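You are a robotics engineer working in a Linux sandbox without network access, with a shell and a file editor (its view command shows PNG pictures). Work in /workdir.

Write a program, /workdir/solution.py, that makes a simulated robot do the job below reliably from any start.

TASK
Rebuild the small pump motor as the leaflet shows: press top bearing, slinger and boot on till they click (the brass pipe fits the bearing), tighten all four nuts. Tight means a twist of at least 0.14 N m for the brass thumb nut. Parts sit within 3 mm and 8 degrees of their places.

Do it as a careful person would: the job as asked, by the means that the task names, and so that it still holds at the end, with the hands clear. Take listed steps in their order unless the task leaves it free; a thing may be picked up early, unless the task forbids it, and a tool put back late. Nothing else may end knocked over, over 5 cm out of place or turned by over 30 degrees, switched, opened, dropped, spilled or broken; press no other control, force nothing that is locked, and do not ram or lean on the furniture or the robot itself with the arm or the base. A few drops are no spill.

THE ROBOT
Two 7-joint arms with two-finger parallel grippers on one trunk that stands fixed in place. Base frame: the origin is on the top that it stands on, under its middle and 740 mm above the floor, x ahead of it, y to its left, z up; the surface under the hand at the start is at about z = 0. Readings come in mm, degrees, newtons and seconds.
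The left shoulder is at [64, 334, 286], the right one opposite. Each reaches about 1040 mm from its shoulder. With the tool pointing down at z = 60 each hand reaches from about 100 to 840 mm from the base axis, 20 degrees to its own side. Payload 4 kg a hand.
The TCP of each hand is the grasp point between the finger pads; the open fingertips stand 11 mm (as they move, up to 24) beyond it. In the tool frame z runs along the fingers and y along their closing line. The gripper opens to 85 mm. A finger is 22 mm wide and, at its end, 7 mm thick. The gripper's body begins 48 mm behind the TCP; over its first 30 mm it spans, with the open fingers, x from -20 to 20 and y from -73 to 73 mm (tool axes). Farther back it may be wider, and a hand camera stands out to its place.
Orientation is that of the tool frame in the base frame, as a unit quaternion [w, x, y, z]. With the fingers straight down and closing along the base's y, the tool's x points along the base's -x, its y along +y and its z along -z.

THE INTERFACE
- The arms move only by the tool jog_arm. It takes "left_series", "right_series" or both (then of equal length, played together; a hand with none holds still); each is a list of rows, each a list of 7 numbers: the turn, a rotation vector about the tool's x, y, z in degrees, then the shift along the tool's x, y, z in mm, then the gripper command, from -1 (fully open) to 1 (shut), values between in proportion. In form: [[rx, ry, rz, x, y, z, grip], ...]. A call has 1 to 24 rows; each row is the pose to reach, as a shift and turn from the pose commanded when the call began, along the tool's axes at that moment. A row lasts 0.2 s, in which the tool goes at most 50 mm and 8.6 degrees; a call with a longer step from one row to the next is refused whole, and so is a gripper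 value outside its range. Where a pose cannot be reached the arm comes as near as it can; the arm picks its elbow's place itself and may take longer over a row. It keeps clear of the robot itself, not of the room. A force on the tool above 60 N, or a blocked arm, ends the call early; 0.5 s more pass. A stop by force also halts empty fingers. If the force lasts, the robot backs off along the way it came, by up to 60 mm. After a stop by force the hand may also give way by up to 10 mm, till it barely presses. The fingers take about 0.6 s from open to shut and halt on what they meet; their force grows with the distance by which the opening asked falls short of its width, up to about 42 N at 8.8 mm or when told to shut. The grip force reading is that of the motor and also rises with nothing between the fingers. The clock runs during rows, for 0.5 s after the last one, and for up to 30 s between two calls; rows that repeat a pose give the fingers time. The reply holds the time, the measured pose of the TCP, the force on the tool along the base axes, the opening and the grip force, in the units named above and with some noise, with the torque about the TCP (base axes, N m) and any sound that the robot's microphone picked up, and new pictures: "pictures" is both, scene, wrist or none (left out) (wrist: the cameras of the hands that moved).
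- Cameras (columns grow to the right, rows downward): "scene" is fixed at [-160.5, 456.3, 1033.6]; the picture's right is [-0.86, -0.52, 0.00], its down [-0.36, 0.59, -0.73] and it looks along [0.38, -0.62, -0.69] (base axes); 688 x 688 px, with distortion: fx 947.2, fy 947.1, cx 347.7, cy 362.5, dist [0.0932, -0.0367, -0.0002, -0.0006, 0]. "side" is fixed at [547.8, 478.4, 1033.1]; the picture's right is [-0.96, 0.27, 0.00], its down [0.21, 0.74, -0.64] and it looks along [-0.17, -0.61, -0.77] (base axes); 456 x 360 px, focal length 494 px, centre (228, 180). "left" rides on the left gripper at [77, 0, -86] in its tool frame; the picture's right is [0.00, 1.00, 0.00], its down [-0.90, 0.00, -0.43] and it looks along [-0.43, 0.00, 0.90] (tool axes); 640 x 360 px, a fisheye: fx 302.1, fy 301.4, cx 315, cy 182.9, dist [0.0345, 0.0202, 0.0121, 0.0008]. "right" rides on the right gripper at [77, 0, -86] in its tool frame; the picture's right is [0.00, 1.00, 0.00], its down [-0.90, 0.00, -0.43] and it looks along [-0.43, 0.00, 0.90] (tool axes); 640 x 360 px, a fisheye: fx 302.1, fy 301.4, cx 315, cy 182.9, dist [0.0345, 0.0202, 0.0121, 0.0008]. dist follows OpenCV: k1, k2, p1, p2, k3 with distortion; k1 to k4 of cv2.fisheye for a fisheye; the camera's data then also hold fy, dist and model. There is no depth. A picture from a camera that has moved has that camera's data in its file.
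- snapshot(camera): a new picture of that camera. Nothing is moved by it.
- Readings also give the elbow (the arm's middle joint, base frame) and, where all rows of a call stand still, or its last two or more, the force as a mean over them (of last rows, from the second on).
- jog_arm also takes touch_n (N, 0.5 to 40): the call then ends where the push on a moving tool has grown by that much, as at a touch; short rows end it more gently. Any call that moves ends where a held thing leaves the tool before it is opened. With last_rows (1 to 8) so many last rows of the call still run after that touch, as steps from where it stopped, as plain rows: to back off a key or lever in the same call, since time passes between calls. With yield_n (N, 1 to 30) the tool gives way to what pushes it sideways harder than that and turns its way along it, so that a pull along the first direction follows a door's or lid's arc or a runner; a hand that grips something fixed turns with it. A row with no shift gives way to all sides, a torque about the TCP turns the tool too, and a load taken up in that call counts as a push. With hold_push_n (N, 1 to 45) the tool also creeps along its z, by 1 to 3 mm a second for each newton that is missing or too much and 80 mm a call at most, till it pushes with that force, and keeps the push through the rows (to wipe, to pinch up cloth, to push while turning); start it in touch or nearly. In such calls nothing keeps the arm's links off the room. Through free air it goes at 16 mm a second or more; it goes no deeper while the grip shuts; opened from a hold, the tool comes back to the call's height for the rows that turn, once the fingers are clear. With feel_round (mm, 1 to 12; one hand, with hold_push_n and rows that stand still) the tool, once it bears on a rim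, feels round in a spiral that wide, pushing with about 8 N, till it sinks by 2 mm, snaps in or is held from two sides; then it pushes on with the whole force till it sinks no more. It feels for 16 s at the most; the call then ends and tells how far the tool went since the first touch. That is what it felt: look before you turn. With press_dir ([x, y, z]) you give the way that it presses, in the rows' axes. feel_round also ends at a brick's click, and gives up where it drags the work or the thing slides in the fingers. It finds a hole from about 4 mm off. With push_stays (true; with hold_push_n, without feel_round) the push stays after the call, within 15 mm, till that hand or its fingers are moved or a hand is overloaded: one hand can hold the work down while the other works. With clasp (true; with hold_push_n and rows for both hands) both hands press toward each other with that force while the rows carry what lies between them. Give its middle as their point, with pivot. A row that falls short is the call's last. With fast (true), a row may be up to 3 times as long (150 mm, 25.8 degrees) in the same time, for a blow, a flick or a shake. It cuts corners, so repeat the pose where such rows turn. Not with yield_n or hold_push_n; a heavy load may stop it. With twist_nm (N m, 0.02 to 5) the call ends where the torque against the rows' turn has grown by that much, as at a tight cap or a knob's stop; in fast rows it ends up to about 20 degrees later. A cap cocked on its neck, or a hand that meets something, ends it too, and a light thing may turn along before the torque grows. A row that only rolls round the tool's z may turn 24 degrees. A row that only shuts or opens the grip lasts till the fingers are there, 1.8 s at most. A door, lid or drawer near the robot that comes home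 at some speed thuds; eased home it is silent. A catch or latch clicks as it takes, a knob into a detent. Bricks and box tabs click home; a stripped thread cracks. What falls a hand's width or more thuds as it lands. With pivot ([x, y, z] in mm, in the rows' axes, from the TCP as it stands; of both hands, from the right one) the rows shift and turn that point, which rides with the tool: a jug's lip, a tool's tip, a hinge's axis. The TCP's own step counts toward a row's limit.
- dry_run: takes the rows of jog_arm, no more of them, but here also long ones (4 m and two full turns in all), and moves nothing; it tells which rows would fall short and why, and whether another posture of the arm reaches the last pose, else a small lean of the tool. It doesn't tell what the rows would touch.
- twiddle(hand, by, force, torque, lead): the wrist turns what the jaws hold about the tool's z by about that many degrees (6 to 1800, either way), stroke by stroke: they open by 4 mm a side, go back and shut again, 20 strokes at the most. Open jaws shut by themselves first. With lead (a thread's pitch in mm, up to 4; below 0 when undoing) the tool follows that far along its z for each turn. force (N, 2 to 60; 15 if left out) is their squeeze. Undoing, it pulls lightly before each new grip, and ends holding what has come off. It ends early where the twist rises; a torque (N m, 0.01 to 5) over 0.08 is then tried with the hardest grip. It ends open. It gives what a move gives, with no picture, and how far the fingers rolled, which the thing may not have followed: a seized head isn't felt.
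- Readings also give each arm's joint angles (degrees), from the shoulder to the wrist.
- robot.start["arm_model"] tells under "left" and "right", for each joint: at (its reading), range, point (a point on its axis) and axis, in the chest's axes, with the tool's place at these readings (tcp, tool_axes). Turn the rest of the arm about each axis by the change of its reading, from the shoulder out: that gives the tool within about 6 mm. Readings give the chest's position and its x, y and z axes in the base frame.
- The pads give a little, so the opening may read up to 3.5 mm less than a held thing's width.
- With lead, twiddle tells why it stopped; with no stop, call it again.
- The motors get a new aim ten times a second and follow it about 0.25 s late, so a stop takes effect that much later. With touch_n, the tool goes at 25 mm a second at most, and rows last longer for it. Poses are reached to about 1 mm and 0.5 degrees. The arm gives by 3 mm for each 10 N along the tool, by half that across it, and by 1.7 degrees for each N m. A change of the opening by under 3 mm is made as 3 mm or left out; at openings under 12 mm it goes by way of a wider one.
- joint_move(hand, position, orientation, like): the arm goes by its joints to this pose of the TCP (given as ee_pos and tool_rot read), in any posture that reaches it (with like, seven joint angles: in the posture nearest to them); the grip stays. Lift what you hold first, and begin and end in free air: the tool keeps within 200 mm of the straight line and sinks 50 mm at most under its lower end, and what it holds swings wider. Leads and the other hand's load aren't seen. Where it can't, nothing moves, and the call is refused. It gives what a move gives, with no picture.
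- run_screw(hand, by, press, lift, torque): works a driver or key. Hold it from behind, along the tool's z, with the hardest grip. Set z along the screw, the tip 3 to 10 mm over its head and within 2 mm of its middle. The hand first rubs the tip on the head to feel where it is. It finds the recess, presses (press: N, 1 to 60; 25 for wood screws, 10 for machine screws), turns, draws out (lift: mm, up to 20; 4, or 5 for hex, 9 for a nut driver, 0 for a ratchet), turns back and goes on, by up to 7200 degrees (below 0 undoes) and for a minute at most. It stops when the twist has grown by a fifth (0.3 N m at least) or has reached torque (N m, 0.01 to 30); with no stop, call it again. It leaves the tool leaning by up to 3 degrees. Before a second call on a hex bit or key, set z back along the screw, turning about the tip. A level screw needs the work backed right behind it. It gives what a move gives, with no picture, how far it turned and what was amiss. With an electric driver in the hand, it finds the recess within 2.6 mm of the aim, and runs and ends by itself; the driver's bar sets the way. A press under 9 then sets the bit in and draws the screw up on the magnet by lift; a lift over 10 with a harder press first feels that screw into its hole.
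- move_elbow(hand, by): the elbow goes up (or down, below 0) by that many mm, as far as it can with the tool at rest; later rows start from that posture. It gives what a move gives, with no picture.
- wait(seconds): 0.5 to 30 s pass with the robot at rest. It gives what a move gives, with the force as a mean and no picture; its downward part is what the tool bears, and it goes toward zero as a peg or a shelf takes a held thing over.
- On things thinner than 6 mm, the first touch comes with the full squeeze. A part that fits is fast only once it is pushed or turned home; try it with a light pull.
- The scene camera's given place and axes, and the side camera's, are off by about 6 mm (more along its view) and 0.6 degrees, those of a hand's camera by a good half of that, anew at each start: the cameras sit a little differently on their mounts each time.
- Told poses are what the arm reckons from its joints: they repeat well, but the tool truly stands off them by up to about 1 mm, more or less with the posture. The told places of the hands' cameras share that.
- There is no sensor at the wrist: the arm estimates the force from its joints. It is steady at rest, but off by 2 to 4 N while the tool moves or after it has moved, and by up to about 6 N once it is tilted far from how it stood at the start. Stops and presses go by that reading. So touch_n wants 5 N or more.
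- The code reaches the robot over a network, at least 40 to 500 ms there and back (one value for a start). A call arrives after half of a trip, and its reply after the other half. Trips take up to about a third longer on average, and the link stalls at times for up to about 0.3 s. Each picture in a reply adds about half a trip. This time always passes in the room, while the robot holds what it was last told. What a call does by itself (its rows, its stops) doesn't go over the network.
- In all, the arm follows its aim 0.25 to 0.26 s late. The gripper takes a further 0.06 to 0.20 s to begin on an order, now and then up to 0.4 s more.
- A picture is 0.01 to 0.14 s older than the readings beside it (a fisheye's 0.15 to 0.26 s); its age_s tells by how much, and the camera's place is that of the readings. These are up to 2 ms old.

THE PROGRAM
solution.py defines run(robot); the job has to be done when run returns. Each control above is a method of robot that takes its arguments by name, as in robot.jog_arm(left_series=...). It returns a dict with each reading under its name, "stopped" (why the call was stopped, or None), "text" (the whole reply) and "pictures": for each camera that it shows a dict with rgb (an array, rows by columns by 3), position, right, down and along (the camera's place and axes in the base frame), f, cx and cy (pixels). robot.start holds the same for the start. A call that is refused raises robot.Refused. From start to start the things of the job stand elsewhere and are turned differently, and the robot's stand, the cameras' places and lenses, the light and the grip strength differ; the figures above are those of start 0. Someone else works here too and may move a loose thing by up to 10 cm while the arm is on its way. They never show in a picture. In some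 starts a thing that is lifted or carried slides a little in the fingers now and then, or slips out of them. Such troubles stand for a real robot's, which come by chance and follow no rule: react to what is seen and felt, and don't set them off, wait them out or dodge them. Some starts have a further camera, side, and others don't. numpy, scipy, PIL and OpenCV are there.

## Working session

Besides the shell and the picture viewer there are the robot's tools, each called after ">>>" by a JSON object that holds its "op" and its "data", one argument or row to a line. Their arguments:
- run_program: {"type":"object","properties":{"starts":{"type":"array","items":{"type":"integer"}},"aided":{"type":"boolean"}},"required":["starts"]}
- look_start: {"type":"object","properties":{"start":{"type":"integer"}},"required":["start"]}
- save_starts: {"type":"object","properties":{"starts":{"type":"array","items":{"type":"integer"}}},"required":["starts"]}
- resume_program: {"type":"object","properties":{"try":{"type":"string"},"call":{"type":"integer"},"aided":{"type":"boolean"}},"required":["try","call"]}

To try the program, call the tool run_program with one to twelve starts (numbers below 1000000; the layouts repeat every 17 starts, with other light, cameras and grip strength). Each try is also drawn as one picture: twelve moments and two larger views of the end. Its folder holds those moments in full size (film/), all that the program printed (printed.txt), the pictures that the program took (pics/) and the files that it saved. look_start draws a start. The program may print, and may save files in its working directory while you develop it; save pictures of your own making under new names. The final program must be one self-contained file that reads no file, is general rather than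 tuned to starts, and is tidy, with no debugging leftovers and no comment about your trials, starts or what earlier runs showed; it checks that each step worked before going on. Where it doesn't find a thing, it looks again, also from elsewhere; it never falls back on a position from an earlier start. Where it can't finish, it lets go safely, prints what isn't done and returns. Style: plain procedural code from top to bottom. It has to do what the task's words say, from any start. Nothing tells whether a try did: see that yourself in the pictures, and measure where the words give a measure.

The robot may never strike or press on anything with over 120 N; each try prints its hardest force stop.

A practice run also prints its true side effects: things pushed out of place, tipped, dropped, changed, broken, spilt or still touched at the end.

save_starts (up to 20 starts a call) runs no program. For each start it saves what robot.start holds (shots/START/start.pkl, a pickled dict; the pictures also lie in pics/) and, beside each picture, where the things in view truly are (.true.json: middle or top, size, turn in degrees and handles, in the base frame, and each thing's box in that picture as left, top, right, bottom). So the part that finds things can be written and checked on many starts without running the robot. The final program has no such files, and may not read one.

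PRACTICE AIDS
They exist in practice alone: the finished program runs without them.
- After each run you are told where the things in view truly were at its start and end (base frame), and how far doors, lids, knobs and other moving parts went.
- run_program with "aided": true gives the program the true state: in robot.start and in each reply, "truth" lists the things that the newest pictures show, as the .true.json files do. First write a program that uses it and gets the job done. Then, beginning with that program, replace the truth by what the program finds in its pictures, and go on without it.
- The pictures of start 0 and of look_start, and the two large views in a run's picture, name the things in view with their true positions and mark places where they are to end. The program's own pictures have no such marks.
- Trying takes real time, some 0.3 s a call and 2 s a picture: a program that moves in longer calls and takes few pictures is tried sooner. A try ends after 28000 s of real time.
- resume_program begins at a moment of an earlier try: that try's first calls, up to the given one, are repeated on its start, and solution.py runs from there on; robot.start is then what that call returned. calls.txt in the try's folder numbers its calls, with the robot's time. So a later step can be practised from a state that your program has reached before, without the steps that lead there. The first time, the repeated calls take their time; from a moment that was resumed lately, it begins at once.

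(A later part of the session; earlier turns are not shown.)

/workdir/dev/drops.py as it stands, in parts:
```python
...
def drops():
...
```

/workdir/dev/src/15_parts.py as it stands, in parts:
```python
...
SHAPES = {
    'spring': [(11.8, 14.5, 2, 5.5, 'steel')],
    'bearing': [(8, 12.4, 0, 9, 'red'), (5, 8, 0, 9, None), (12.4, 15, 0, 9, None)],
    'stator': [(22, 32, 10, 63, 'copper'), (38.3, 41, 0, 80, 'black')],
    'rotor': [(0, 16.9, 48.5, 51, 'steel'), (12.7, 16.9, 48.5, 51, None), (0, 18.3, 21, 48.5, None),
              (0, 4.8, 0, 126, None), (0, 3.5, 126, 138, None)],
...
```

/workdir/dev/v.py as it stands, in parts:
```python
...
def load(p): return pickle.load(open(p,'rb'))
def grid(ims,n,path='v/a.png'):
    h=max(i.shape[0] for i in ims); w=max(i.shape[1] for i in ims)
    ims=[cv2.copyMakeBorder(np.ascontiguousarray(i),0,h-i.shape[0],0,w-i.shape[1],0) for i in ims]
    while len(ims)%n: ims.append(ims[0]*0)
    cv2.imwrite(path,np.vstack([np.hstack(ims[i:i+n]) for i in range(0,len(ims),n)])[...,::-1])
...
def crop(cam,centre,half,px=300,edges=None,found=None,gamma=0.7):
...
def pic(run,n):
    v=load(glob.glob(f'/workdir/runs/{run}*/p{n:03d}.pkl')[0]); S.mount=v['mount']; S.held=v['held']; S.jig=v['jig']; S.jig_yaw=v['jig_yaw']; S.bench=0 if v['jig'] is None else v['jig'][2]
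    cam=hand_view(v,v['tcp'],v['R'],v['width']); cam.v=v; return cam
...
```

View /workdir/start0/pics/000_scene.png

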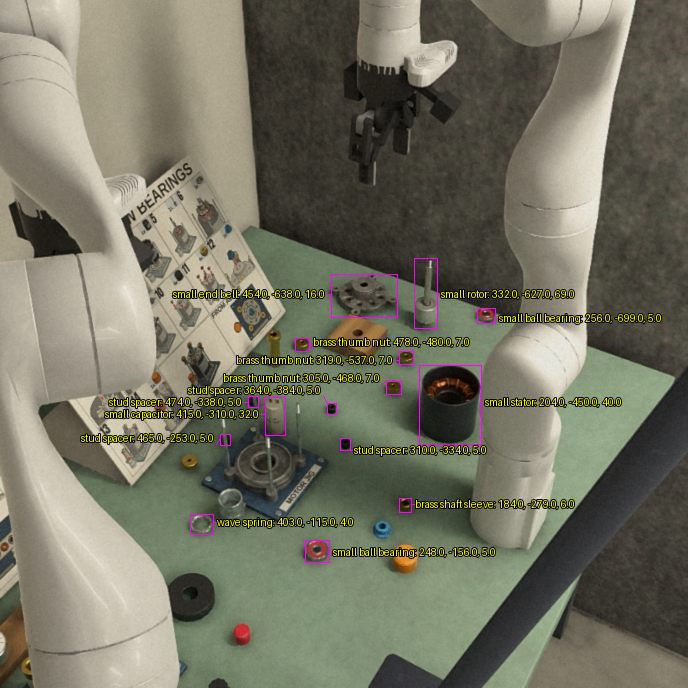

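```bash
cd /workdir; ls runs | tail -40; grep -h -B3 "refused" runs/025_start8/log.txt runs/025_start13/log.txt runs/026_*/log.txt | cut -c1-260 | head -80; python3 -c "
import json
for t in json.load(open('shots/0/pics/000_scene.true.json'))['things']: print({k:v for k,v in t.items() if k!='box'})
"
```

```text
020_start9
021_start9
022_start102
022_start103
022_start104
022_start105
022_start106
022_start107
022_start108
022_start109
022_start110
023_start112
023_start113
023_start118
024_start0
024_start1
024_start2
024_start3
024_start4
024_start5
025_start10
025_start11
025_start12
025_start13
025_start14
025_start15
025_start16
025_start17
025_start6
025_start7
025_start8
025_start9
026_start19
026_start20
026_start21
026_start24
026_start26
026_start29
026_start32
026_start33
[27 82/158] set aside spring [ 120.6  -47.9   28.1 -115.2  -30. ]
[27 82/158] travel [ 120.6  -47.9   58.1 -115.2  -30. ] [[183.0, -312.0, 168.0], [121.0, -48.0, 168.0]]
[28 84/161]     jog_a  [ 182.9 -312.6  168.1 -125.   -30. ] w 28.8 g29 F [-0.7  1.4 -0.7] 
[28 84/163] TROUBLE the robot refused a move (it found no way there; nothing moved)
[28 84/163] set aside spring [ 120.6  -47.8   28.1 -115.   -30. ]
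[28 84/164] travel [ 120.6  -47.8   58.1 -115.   -30. ] [[183.0, -313.0, 168.0], [121.0, -48.0, 208.0]]
[28 84/166] TROUBLE the robot refused a move (it found no way there; nothing moved)
[28 84/166] set aside spring [ 120.6  -47.8   28.1 -115.   -30. ]
[28 84/167] travel [ 120.6  -47.8   58.1 -115.   -30. ] [[183.0, -313.0, 168.0], [121.0, -48.0, 208.0]]
[28 84/169] TROUBLE the robot refused a move (it found no way there; nothing moved)
[28 84/169] set aside spring [ 120.6  -47.8   28.1 -115.   -30. ]
[28 84/170] travel [ 120.6  -47.8   58.1 -115.   -30. ] [[183.0, -313.0, 168.0], [121.0, -48.0, 208.0]]
[28 84/172] TROUBLE the robot refused a move (it found no way there; nothing moved)
[28 84/173] set aside spring [ 120.6  -47.8   28.1 -115.   -30. ]
[28 84/173] travel [ 120.6  -47.8   58.1 -115.   -30. ] [[183.0, -313.0, 168.0], [121.0, -48.0, 208.0]]
[28 84/175] TROUBLE the robot refused a move (it found no way there; nothing moved)
--
[76 151/303] found 19 of 19 [('stator', [1.0, -184.0], 0.43), ('fan', [234.0, -243.0], 0.37), ('bell', [306.0, -353.0], 0.34), ('nut', [360.0, 180.0], 0.59), ('pipe', [444.0, -89.0], 0.59), ('nut', [408.0, -12.0], 0.56), ('boot', [452.0, 40.0], 0.54), ('spacer
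[76 151/305] take bearing [233.   33.9  24.9 340.  -55. ] 36
[76 151/305] travel [204.5  44.3  46.1 340.  -55. ] [[110.0, 158.0, 300.0], [205.0, 44.0, 85.0]]
[76 151/311] TROUBLE the robot refused a move (it found no way there; nothing moved)
--
[89 179/358] found 19 of 19 [('stator', [1.0, -183.0], 0.42), ('fan', [234.0, -243.0], 0.38), ('bell', [306.0, -353.0], 0.34), ('nut', [360.0, 180.0], 0.6), ('pipe', [444.0, -89.0], 0.59), ('spacer', [464.0, -188.0], 0.56), ('nut', [303.0, 205.0], 0.55), ('boo
[89 179/360] take bearing [233.   33.9  24.9 340.  -55. ] 36
[89 179/360] travel [204.5  44.3  46.1 340.  -55. ] [[110.0, 158.0, 300.0], [205.0, 44.0, 85.0]]
[89 179/366] TROUBLE the robot refused a move (it found no way there; nothing moved)
--
[102 207/414] found 19 of 19 [('stator', [2.0, -183.0], 0.43), ('fan', [234.0, -243.0], 0.36), ('bell', [306.0, -353.0], 0.34), ('pipe', [444.0, -89.0], 0.6), ('nut', [360.0, 180.0], 0.58), ('nut', [408.0, -12.0], 0.56), ('spacer', [464.0, -189.0], 0.54), ('bo
[102 207/415] take bearing [233.   33.9  24.9 340.  -55. ] 36
[102 207/415] travel [204.5  44.3  46.1 340.  -55. ] [[110.0, 158.0, 300.0], [205.0, 44.0, 85.0]]
[102 207/420] TROUBLE the robot refused a move (it found no way there; nothing moved)
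--
[115 235/468] found 19 of 19 [('stator', [2.0, -183.0], 0.43), ('fan', [234.0, -243.0], 0.38), ('bell', [306.0, -353.0], 0.34), ('pipe', [444.0, -89.0], 0.6), ('nut', [361.0, 180.0], 0.6), ('nut', [408.0, -12.0], 0.58), ('spacer', [464.0, -189.0], 0.55), ('boo
[115 235/470] take bearing [233.   33.9  24.9 340.  -55. ] 36
[115 235/470] travel [204.5  44.3  46.1 340.  -55. ] [[110.0, 158.0, 300.0], [205.0, 44.0, 85.0]]
[115 235/475] TROUBLE the robot refused a move (it found no way there; nothing moved)
--
[284 523/859]     jog_a  [108.3 -40.3 170.   80.5  -0. ] w 85.2 g0 F [ 1.5 -0.1 -0.7] 
[284 523/860]     picture 83 fallen fan 100 108.4 -40.7
[284 523/860] travel [ 38.4 -41.2 170.   80.5   0. ] [[108.0, -41.0, 170.0], [38.0, -41.0, 170.0]]
[284 523/860] TROUBLE the robot refused a move (it found no way there; nothing moved)
--
[314 584/960]     jog_a  [122.9 207.4 169.9  83.3  -0. ] w 84.8 g0 F [0.5 0.7 0.2] 
[314 584/960]     picture 89 fallen capacitor 45 123.2 207.7
[314 584/960] travel [ 53.4 203.7 170.   83.3   0. ] [[123.0, 208.0, 170.0], [53.0, 204.0, 170.0]]
[314 584/960] TROUBLE the robot refused a move (it found no way there; nothing moved)
--
[149 274/458]     jog_a  [181.  219.6 169.6  77.6  -0. ] w 85.2 g0 F [ 0.4  0.6 -0.8] 
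[149 274/458]     picture 45 fallen slinger 45 180.8 219.8
[149 274/458] travel [110.9 222.7 170.   77.6   0. ] [[181.0, 220.0, 170.0], [111.0, 223.0, 170.0]]
[149 274/459] TROUBLE the robot refused a move (it found no way there; nothing moved)
{'name': 'wave spring', 'centre': [403.0, -115.0, 4.0], 'size': [29.0, 29.0, 8.0], 'yaw': -149.0, 'tilt': 0, 'foot_top_z': [0.0, 8.0]}
{'name': 'small ball bearing', 'centre': [256.0, -699.0, 5.0], 'size': [30.0, 30.0, 9.0], 'yaw': 163.0, 'tilt': 0, 'foot_top_z': [0.0, 9.0]}
{'name': 'small stator', 'centre': [204.0, -450.0, 40.0], 'size': [83.0, 83.0, 80.0], 'yaw': 2.0, 'tilt': 0, 'foot_top_z': [0.0, 80.0]}
{'name': 'small rotor', 'centre': [332.0, -627.0, 69.0], 'size': [37.0, 37.0, 138.0], 'yaw': -118.0, 'tilt': 0, 'foot_top_z': [0.0, 138.0]}
{'name': 'cooling fan', 'centre': [149.0, -568.0, 14.0], 'size': [60.0, 60.0, 28.0], 'yaw': 35.0, 'tilt': 0, 'foot_top_z': [0.0, 28.0]}
{'name': 'brass shaft sleeve', 'centre': [184.0, -279.0, 6.0], 'size': [16.0, 16.0, 12.0], 'yaw': -134.0, 'tilt': 0, 'foot_top_z': [0.0, 12.0]}
{'name': 'small end bell', 'centre': [454.0, -638.0, 16.0], 'size': [86.0, 86.0, 32.0], 'yaw': 59.0, 'tilt': 0, 'foot_top_z': [0.0, 32.0]}
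{'name': 'stud spacer', 'centre': [364.0, -384.0, 5.0], 'size': [14.0, 14.0, 10.0], 'yaw': -82.0, 'tilt': 0, 'foot_top_z': [0.0, 10.0]}
{'name': 'stud spacer', 'centre': [474.0, -338.0, 5.0], 'size': [14.0, 14.0, 10.0], 'yaw': -144.0, 'tilt': 0, 'foot_top_z': [0.0, 10.0]}
{'name': 'stud spacer', 'centre': [465.0, -253.0, 5.0], 'size': [14.0, 14.0, 10.0], 'yaw': -115.0, 'tilt': 0, 'foot_top_z': [0.0, 10.0]}
{'name': 'stud spacer', 'centre': [310.0, -334.0, 5.0], 'size': [14.0, 14.0, 10.0], 'yaw': 170.0, 'tilt': 0, 'foot_top_z': [0.0, 10.0]}
{'name': 'small capacitor', 'centre': [415.0, -310.0, 32.0], 'size': [25.0, 25.0, 63.0], 'yaw': -160.0, 'tilt': 0, 'foot_top_z': [0.0, 63.0]}
{'name': 'small ball bearing', 'centre': [248.0, -156.0, 5.0], 'size': [30.0, 30.0, 9.0], 'yaw': 79.0, 'tilt': 0, 'foot_top_z': [0.0, 9.0]}
{'name': 'brass thumb nut', 'centre': [478.0, -480.0, 7.0], 'size': [22.0, 22.0, 13.0], 'yaw': 112.0, 'tilt': 0, 'foot_top_z': [0.0, 13.0]}
{'name': 'brass thumb nut', 'centre': [319.0, -537.0, 7.0], 'size': [22.0, 22.0, 13.0], 'yaw': 94.0, 'tilt': 0, 'foot_top_z': [0.0, 13.0]}
{'name': 'brass thumb nut', 'centre': [305.0, -468.0, 7.0], 'size': [22.0, 22.0, 13.0], 'yaw': 31.0, 'tilt': 0, 'foot_top_z': [0.0, 13.0]}
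```

```bash
cd /workdir; cat > dev/t19.py <<'E'
exec(open('dev/drops.py').read())
D=drops()
import collections
for k in SHAPES:
    print(k,[(i,d['truth'] and d['truth']['tilt']) for i,d in enumerate(D) if d['kind']==k])
for d in D:
    t=d['truth']
    if t and t['tilt']>3: print(D.index(d),d['run'],d['kind'],d['h'],t['centre'],t['size'],t['yaw'],t['tilt'],(t['centre'][:2]-d['xy']).round(),d['pics'])
E
python3 dev/t19.py
```

```text
spring [(0, 0), (18, 0), (37, 0), (54, 0), (71, 0), (90, 0), (107, 0), (124, 0)]
bearing [(1, 0), (2, 0), (19, 0), (20, 0), (38, 0), (55, 0), (56, 0), (72, 0), (91, 0), (92, 0), (108, 0), (125, 0), (126, 0)]
stator [(52, 0), (88, 0), (106, 90), (139, 0)]
rotor [(17, 0), (36, 90), (53, 0), (89, 90), (123, 0), (140, 90)]
fan [(13, 0), (32, 0), (67, 0), (84, 0), (102, 180), (119, 0), (135, 0)]
sleeve [(7, 180), (26, 0), (61, 90), (78, 180), (96, 0), (113, 90), (131, 90)]
bell [(14, 0), (33, 0), (49, 0), (68, 0), (85, 0), (103, 0), (120, 0), (136, 0)]
spacer [(3, 180), (4, 0), (5, 0), (21, 0), (22, 0), (23, 0), (24, 180), (39, 180), (40, 180), (41, 0), (42, 0), (57, 180), (58, 90), (59, 90), (73, 90), (74, 0), (75, 0), (76, 0), (93, 0), (94, 0), (95, 0), (109, 180), (110, 0), (111, 180), (127, 90), (128, 90), (129, 90)]
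nut [(8, 90), (9, 180), (10, 180), (11, None), (27, None), (28, 180), (29, 180), (30, 180), (44, 0), (45, 180), (46, 180), (47, None), (62, None), (63, 180), (64, 180), (65, 90), (79, 180), (80, 0), (81, 180), (82, None), (97, 90), (98, 0), (99, 0), (100, None), (114, None), (115, 180), (116, 90), (117, 0), (132, 90), (133, 0)]
slinger [(6, None), (25, None), (43, None), (60, None), (77, None), (112, None), (130, None)]
capacitor [(15, 90), (34, 90), (50, 90), (69, 90), (86, 90), (104, 90), (121, 90), (137, 90)]
boot [(12, None), (31, None), (48, None), (66, None), (83, None), (101, None), (118, None), (134, None)]
pipe [(16, None), (35, None), (51, None), (70, None), (87, None), (105, None), (122, None), (138, None)]
3 026_start19 spacer 45 [264.0, -321.0, 5.0] [14.0, 14.0, 10.0] 44.0 180 [ -8. -21.] [27, 28, 29]
7 026_start19 sleeve 100 [97.0, -615.0, 6.0] [16.0, 16.0, 12.0] -34.0 180 [ 1. 26.] [48]
8 026_start19 nut 170 [485.0, -364.0, 11.0] [22.0, 22.0, 13.0] 70.0 90 [-1. -2.] [51, 52, 53]
9 026_start19 nut 45 [509.0, -286.0, 7.0] [22.0, 22.0, 13.0] -2.0 180 [ 7. 28.] [56, 57, 58]
10 026_start19 nut 170 [395.0, -406.0, 7.0] [22.0, 22.0, 13.0] 59.0 180 [15. 16.] [61, 62, 63]
15 026_start19 capacitor 170 [185.0, 175.0, 13.0] [25.0, 25.0, 63.0] -168.0 90 [-60. 250.] [86, 87, 88]
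24 026_start20 spacer 170 [325.0, -50.0, 5.0] [14.0, 14.0, 10.0] -49.0 180 [-41.  29.] [43, 44, 45]
28 026_start20 nut 100 [258.0, 95.0, 7.0] [22.0, 22.0, 13.0] -57.0 180 [-24. -23.] [63, 64, 65]
29 026_start20 nut 45 [338.0, -216.0, 7.0] [22.0, 22.0, 13.0] 151.0 180 [ 29. -49.] [68, 69, 70]
30 026_start20 nut 45 [449.0, -192.0, 7.0] [22.0, 22.0, 13.0] -7.0 180 [-24.  24.] [73, 74, 75]
34 026_start20 capacitor 45 [118.0, 244.0, 13.0] [25.0, 25.0, 63.0] -161.0 90 [-5. 36.] [89]
36 026_start20 rotor 170 [486.0, -378.0, 18.0] [37.0, 37.0, 138.0] 0.0 90 [ -2. -94.] [97, 98, 99]
39 026_start21 spacer 170 [492.0, -142.0, 5.0] [14.0, 14.0, 10.0] -70.0 180 [-34.  28.] [25, 26, 27]
40 026_start21 spacer 45 [450.0, -443.0, 5.0] [14.0, 14.0, 10.0] 135.0 180 [35. -9.] [30, 31, 32]
45 026_start21 nut 45 [464.0, -302.0, 7.0] [22.0, 22.0, 13.0] -56.0 180 [-28.  47.] [55, 56, 57]
46 026_start21 nut 45 [449.0, -83.0, 7.0] [22.0, 22.0, 13.0] 88.0 180 [22. 30.] [60, 61, 62]
50 026_start21 capacitor 100 [185.0, -390.0, 13.0] [25.0, 25.0, 63.0] 166.0 90 [-14. -59.] [81]
57 026_start24 spacer 100 [235.0, -217.0, 5.0] [14.0, 14.0, 10.0] 166.0 180 [-31.   9.] [29, 30, 31]
58 026_start24 spacer 100 [194.0, -262.0, 7.0] [14.0, 14.0, 10.0] -80.0 90 [10.  9.] [34]
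59 026_start24 spacer 170 [379.0, -123.0, 7.0] [14.0, 14.0, 10.0] 96.0 90 [ -2. -11.] [38, 39, 40]
61 026_start24 sleeve 45 [515.0, -482.0, 8.0] [16.0, 16.0, 12.0] 109.0 90 [8. 6.] [48, 49, 50]
63 026_start24 nut 170 [156.0, -373.0, 7.0] [22.0, 22.0, 13.0] 141.0 180 [-15. -45.] [58]
64 026_start24 nut 100 [476.0, -437.0, 7.0] [22.0, 22.0, 13.0] -99.0 180 [14. 17.] [61, 62, 63]
65 026_start24 nut 170 [126.0, -613.0, 11.0] [22.0, 22.0, 13.0] -43.0 90 [-27. -17.] [66, 67, 68]
69 026_start24 capacitor 100 [160.0, -233.0, 13.0] [25.0, 25.0, 63.0] 134.0 90 [-23. -17.] [85, 86, 87]
73 026_start26 spacer 170 [423.0, -188.0, 7.0] [14.0, 14.0, 10.0] 59.0 90 [ -55. -277.] [25, 26, 27]
78 026_start26 sleeve 170 [274.0, 182.0, 6.0] [16.0, 16.0, 12.0] -134.0 180 [ -9. -14.] [48, 49, 50]
79 026_start26 nut 170 [254.0, -95.0, 7.0] [22.0, 22.0, 13.0] 77.0 180 [-20. -12.] [53, 54, 55]
81 026_start26 nut 170 [349.0, -225.0, 7.0] [22.0, 22.0, 13.0] -99.0 180 [14. 13.] [63, 64, 65]
86 026_start26 capacitor 100 [237.0, -20.0, 13.0] [25.0, 25.0, 63.0] 125.0 90 [-51. -33.] [86, 87, 88]
89 026_start26 rotor 45 [183.0, -81.0, 18.0] [37.0, 37.0, 138.0] -8.0 90 [13. 94.] [101, 102]
97 026_start29 nut 170 [385.0, -83.0, 11.0] [22.0, 22.0, 13.0] 64.0 90 [-18.  23.] [54, 55, 56]
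102 026_start29 fan 170 [106.0, -575.0, 14.0] [60.0, 60.0, 28.0] 20.0 180 [-59.  34.] [79, 80, 81]
104 026_start29 capacitor 100 [261.0, -126.0, 13.0] [25.0, 25.0, 63.0] -172.0 90 [-5. 50.] [88, 89, 90]
106 026_start29 stator 170 [183.0, -265.0, 41.0] [83.0, 83.0, 80.0] 126.0 90 [-164.   85.] [98, 99, 100]
109 026_start32 spacer 170 [437.0, -288.0, 5.0] [14.0, 14.0, 10.0] -95.0 180 [ 0. 39.] [18, 19, 20]
111 026_start32 spacer 45 [184.0, -204.0, 5.0] [14.0, 14.0, 10.0] -153.0 180 [ 6. 19.] [29]
113 026_start32 sleeve 170 [330.0, -537.0, 8.0] [16.0, 16.0, 12.0] 51.0 90 [-33. -15.] [35, 36, 37]
115 026_start32 nut 170 [308.0, -475.0, 7.0] [22.0, 22.0, 13.0] 94.0 180 [-149.   67.] [45, 46, 47]
116 026_start32 nut 100 [411.0, -443.0, 11.0] [22.0, 22.0, 13.0] 91.0 90 [  -6. -208.] [50, 51, 52]
121 026_start32 capacitor 45 [111.0, -205.0, 13.0] [25.0, 25.0, 63.0] 147.0 90 [-38. -50.] [73, 74, 75]
127 026_start33 spacer 45 [324.0, -400.0, 7.0] [14.0, 14.0, 10.0] -51.0 90 [-9. -5.] [37, 38, 39]
128 026_start33 spacer 170 [244.0, -517.0, 7.0] [14.0, 14.0, 10.0] 180.0 90 [  5. -28.] [42, 43, 44]
129 026_start33 spacer 45 [259.0, -396.0, 7.0] [14.0, 14.0, 10.0] -3.0 90 [ -0. -11.] [47, 48, 49]
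131 026_start33 sleeve 170 [305.0, -304.0, 8.0] [16.0, 16.0, 12.0] 66.0 90 [ 28. -16.] [57, 58, 59]
132 026_start33 nut 45 [485.0, -325.0, 11.0] [22.0, 22.0, 13.0] 54.0 90 [  6. -13.] [64, 65, 66]
137 026_start33 capacitor 45 [149.0, -211.0, 13.0] [25.0, 25.0, 63.0] -117.0 90 [-39.  22.] [88]
140 026_start33 rotor 45 [246.0, -411.0, 18.0] [37.0, 37.0, 138.0] -88.0 90 [91.  4.] [101, 102, 103]
```

```bash
cd /workdir; cat > dev/t20.py <<'E'
exec(open('dev/drops.py').read())
D=drops()
ims=[]
for a in sys.argv[2:]:
    d=D[int(a)]
    for n in (d['pics']*3)[:3]:
        cam=pic(d['run'],n); t=d['truth']
        c=t['centre'] if t else [*d['xy'],10]
        im=crop(cam,c,float(sys.argv[1]),250).copy(); cv2.putText(im,a,(3,15),0,.5,(255,255,0)); ims.append(im)
grid(ims,6)
E
python3 dev/t20.py 22 8 97 116 132 9 45 44 59 127 61 131 113
```

```text
(no output)
```

View /workdir/v/a.png

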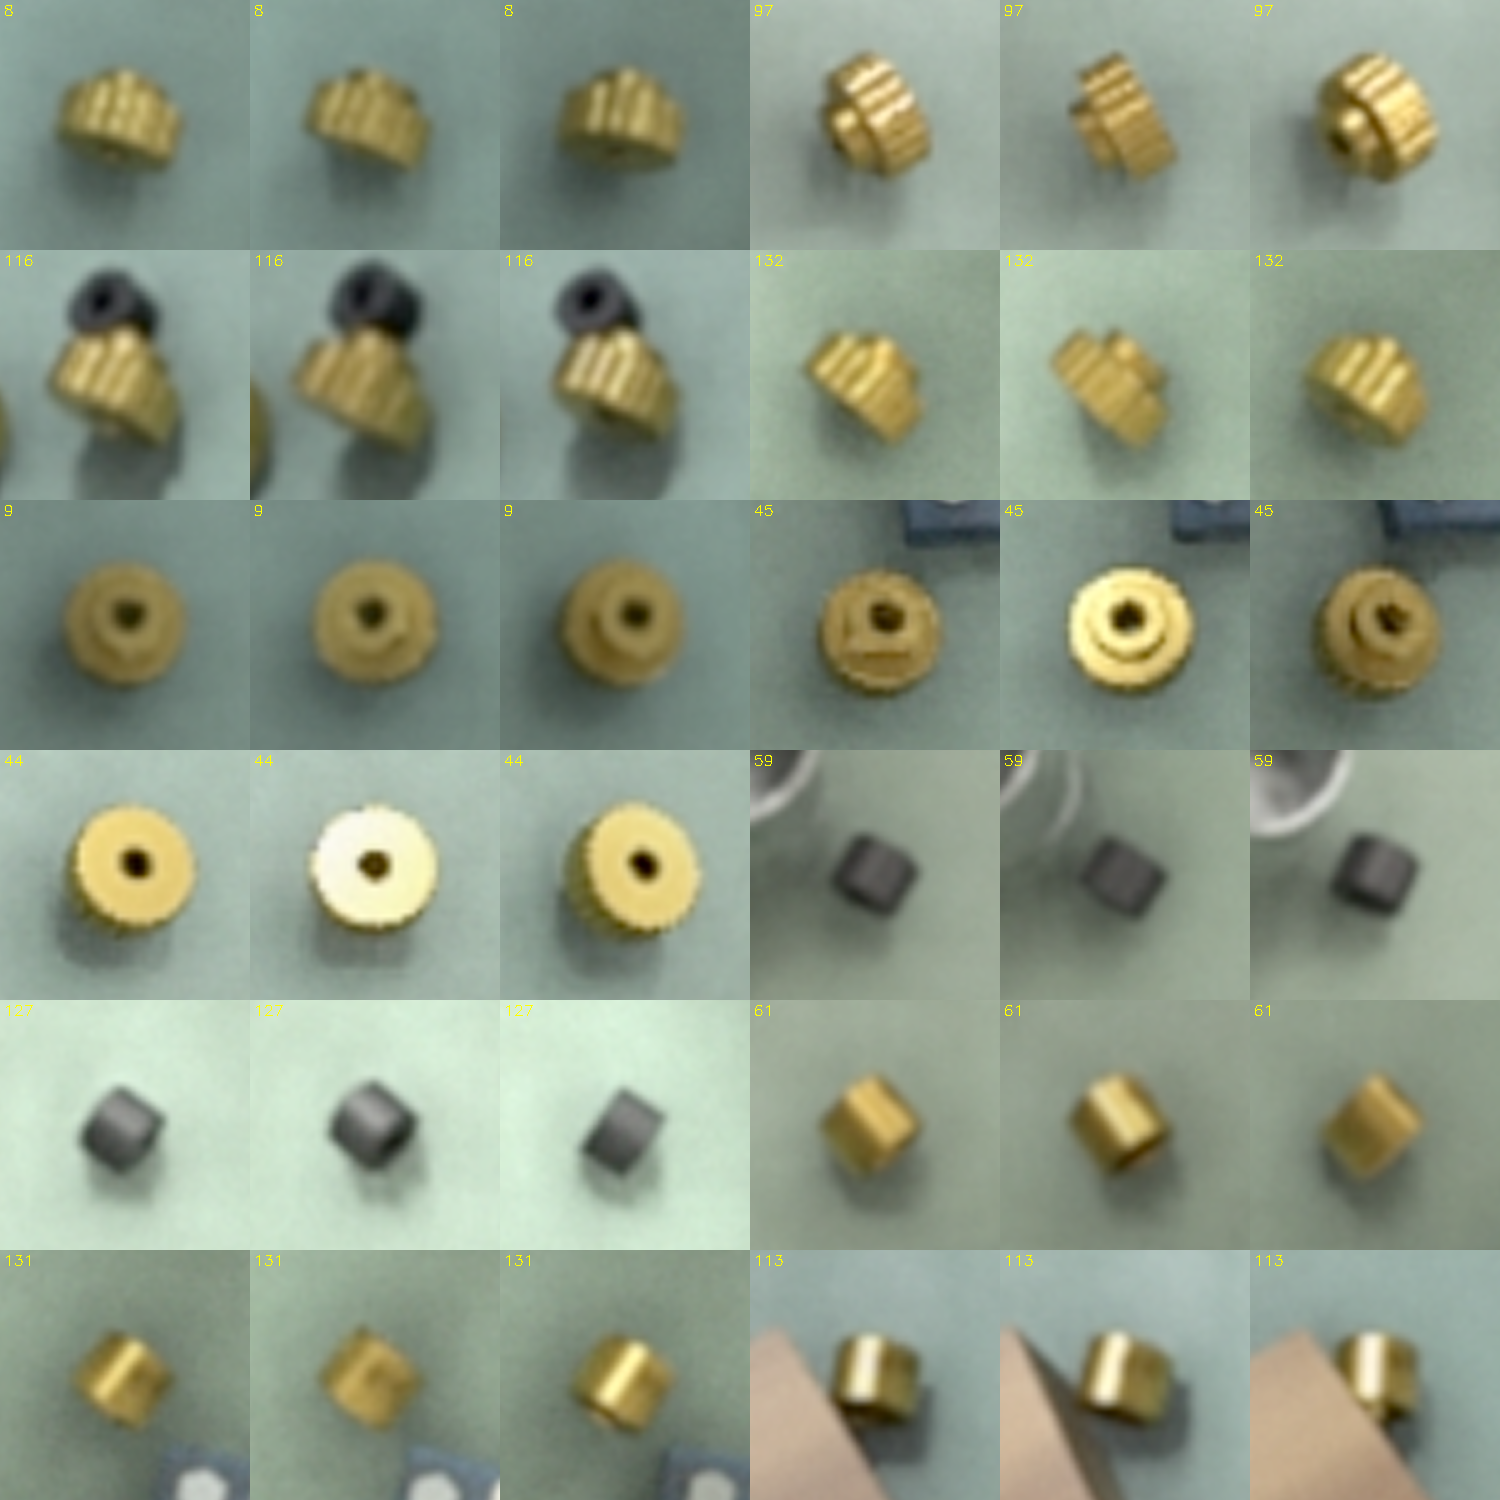

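```bash
cd /workdir; python3 dev/t20.py 42 15 69 86 104 102 106 && cp v/a.png v/b.png; python3 dev/t20.py 80 36 140 89 16 35 51 70 87 105 122; python3 -c "
import cv2,numpy as np
a=cv2.imread('v/a.png');b=cv2.imread('v/b.png');cv2.imwrite('v/a.png',np.vstack([b,a]))"
```

```text
(no output)
```

View /workdir/v/a.png

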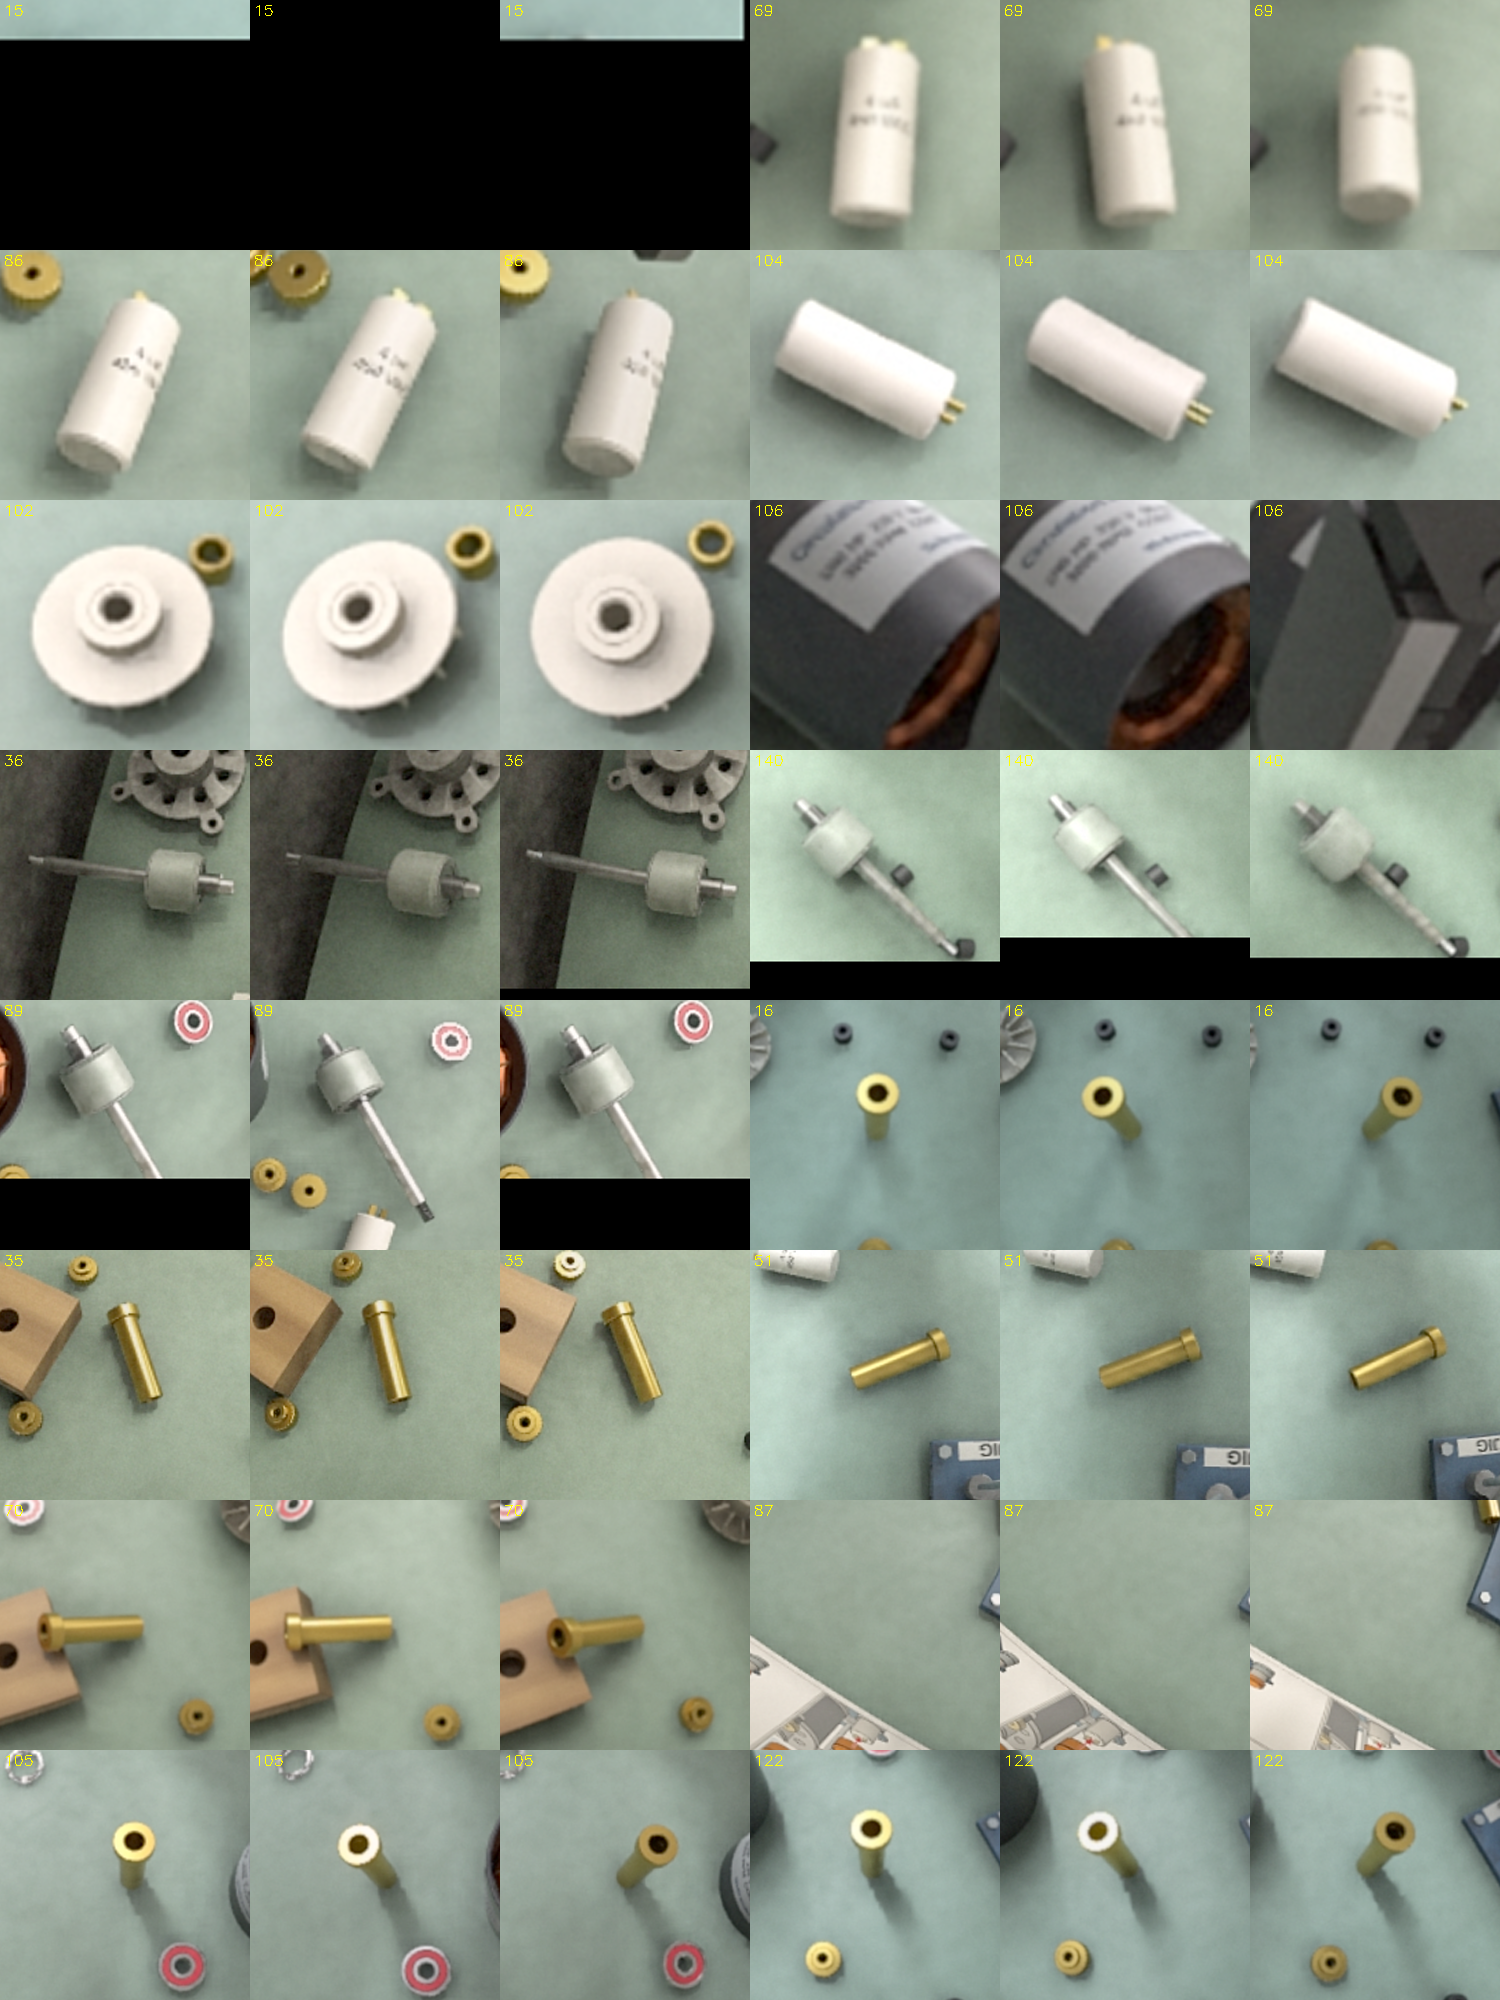

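```bash
cd /workdir; python3 dev/t20.py 45 12 31 48 66 83 101 118 134 6 25 43 60 77 112 130
```

```text
(no output)
```

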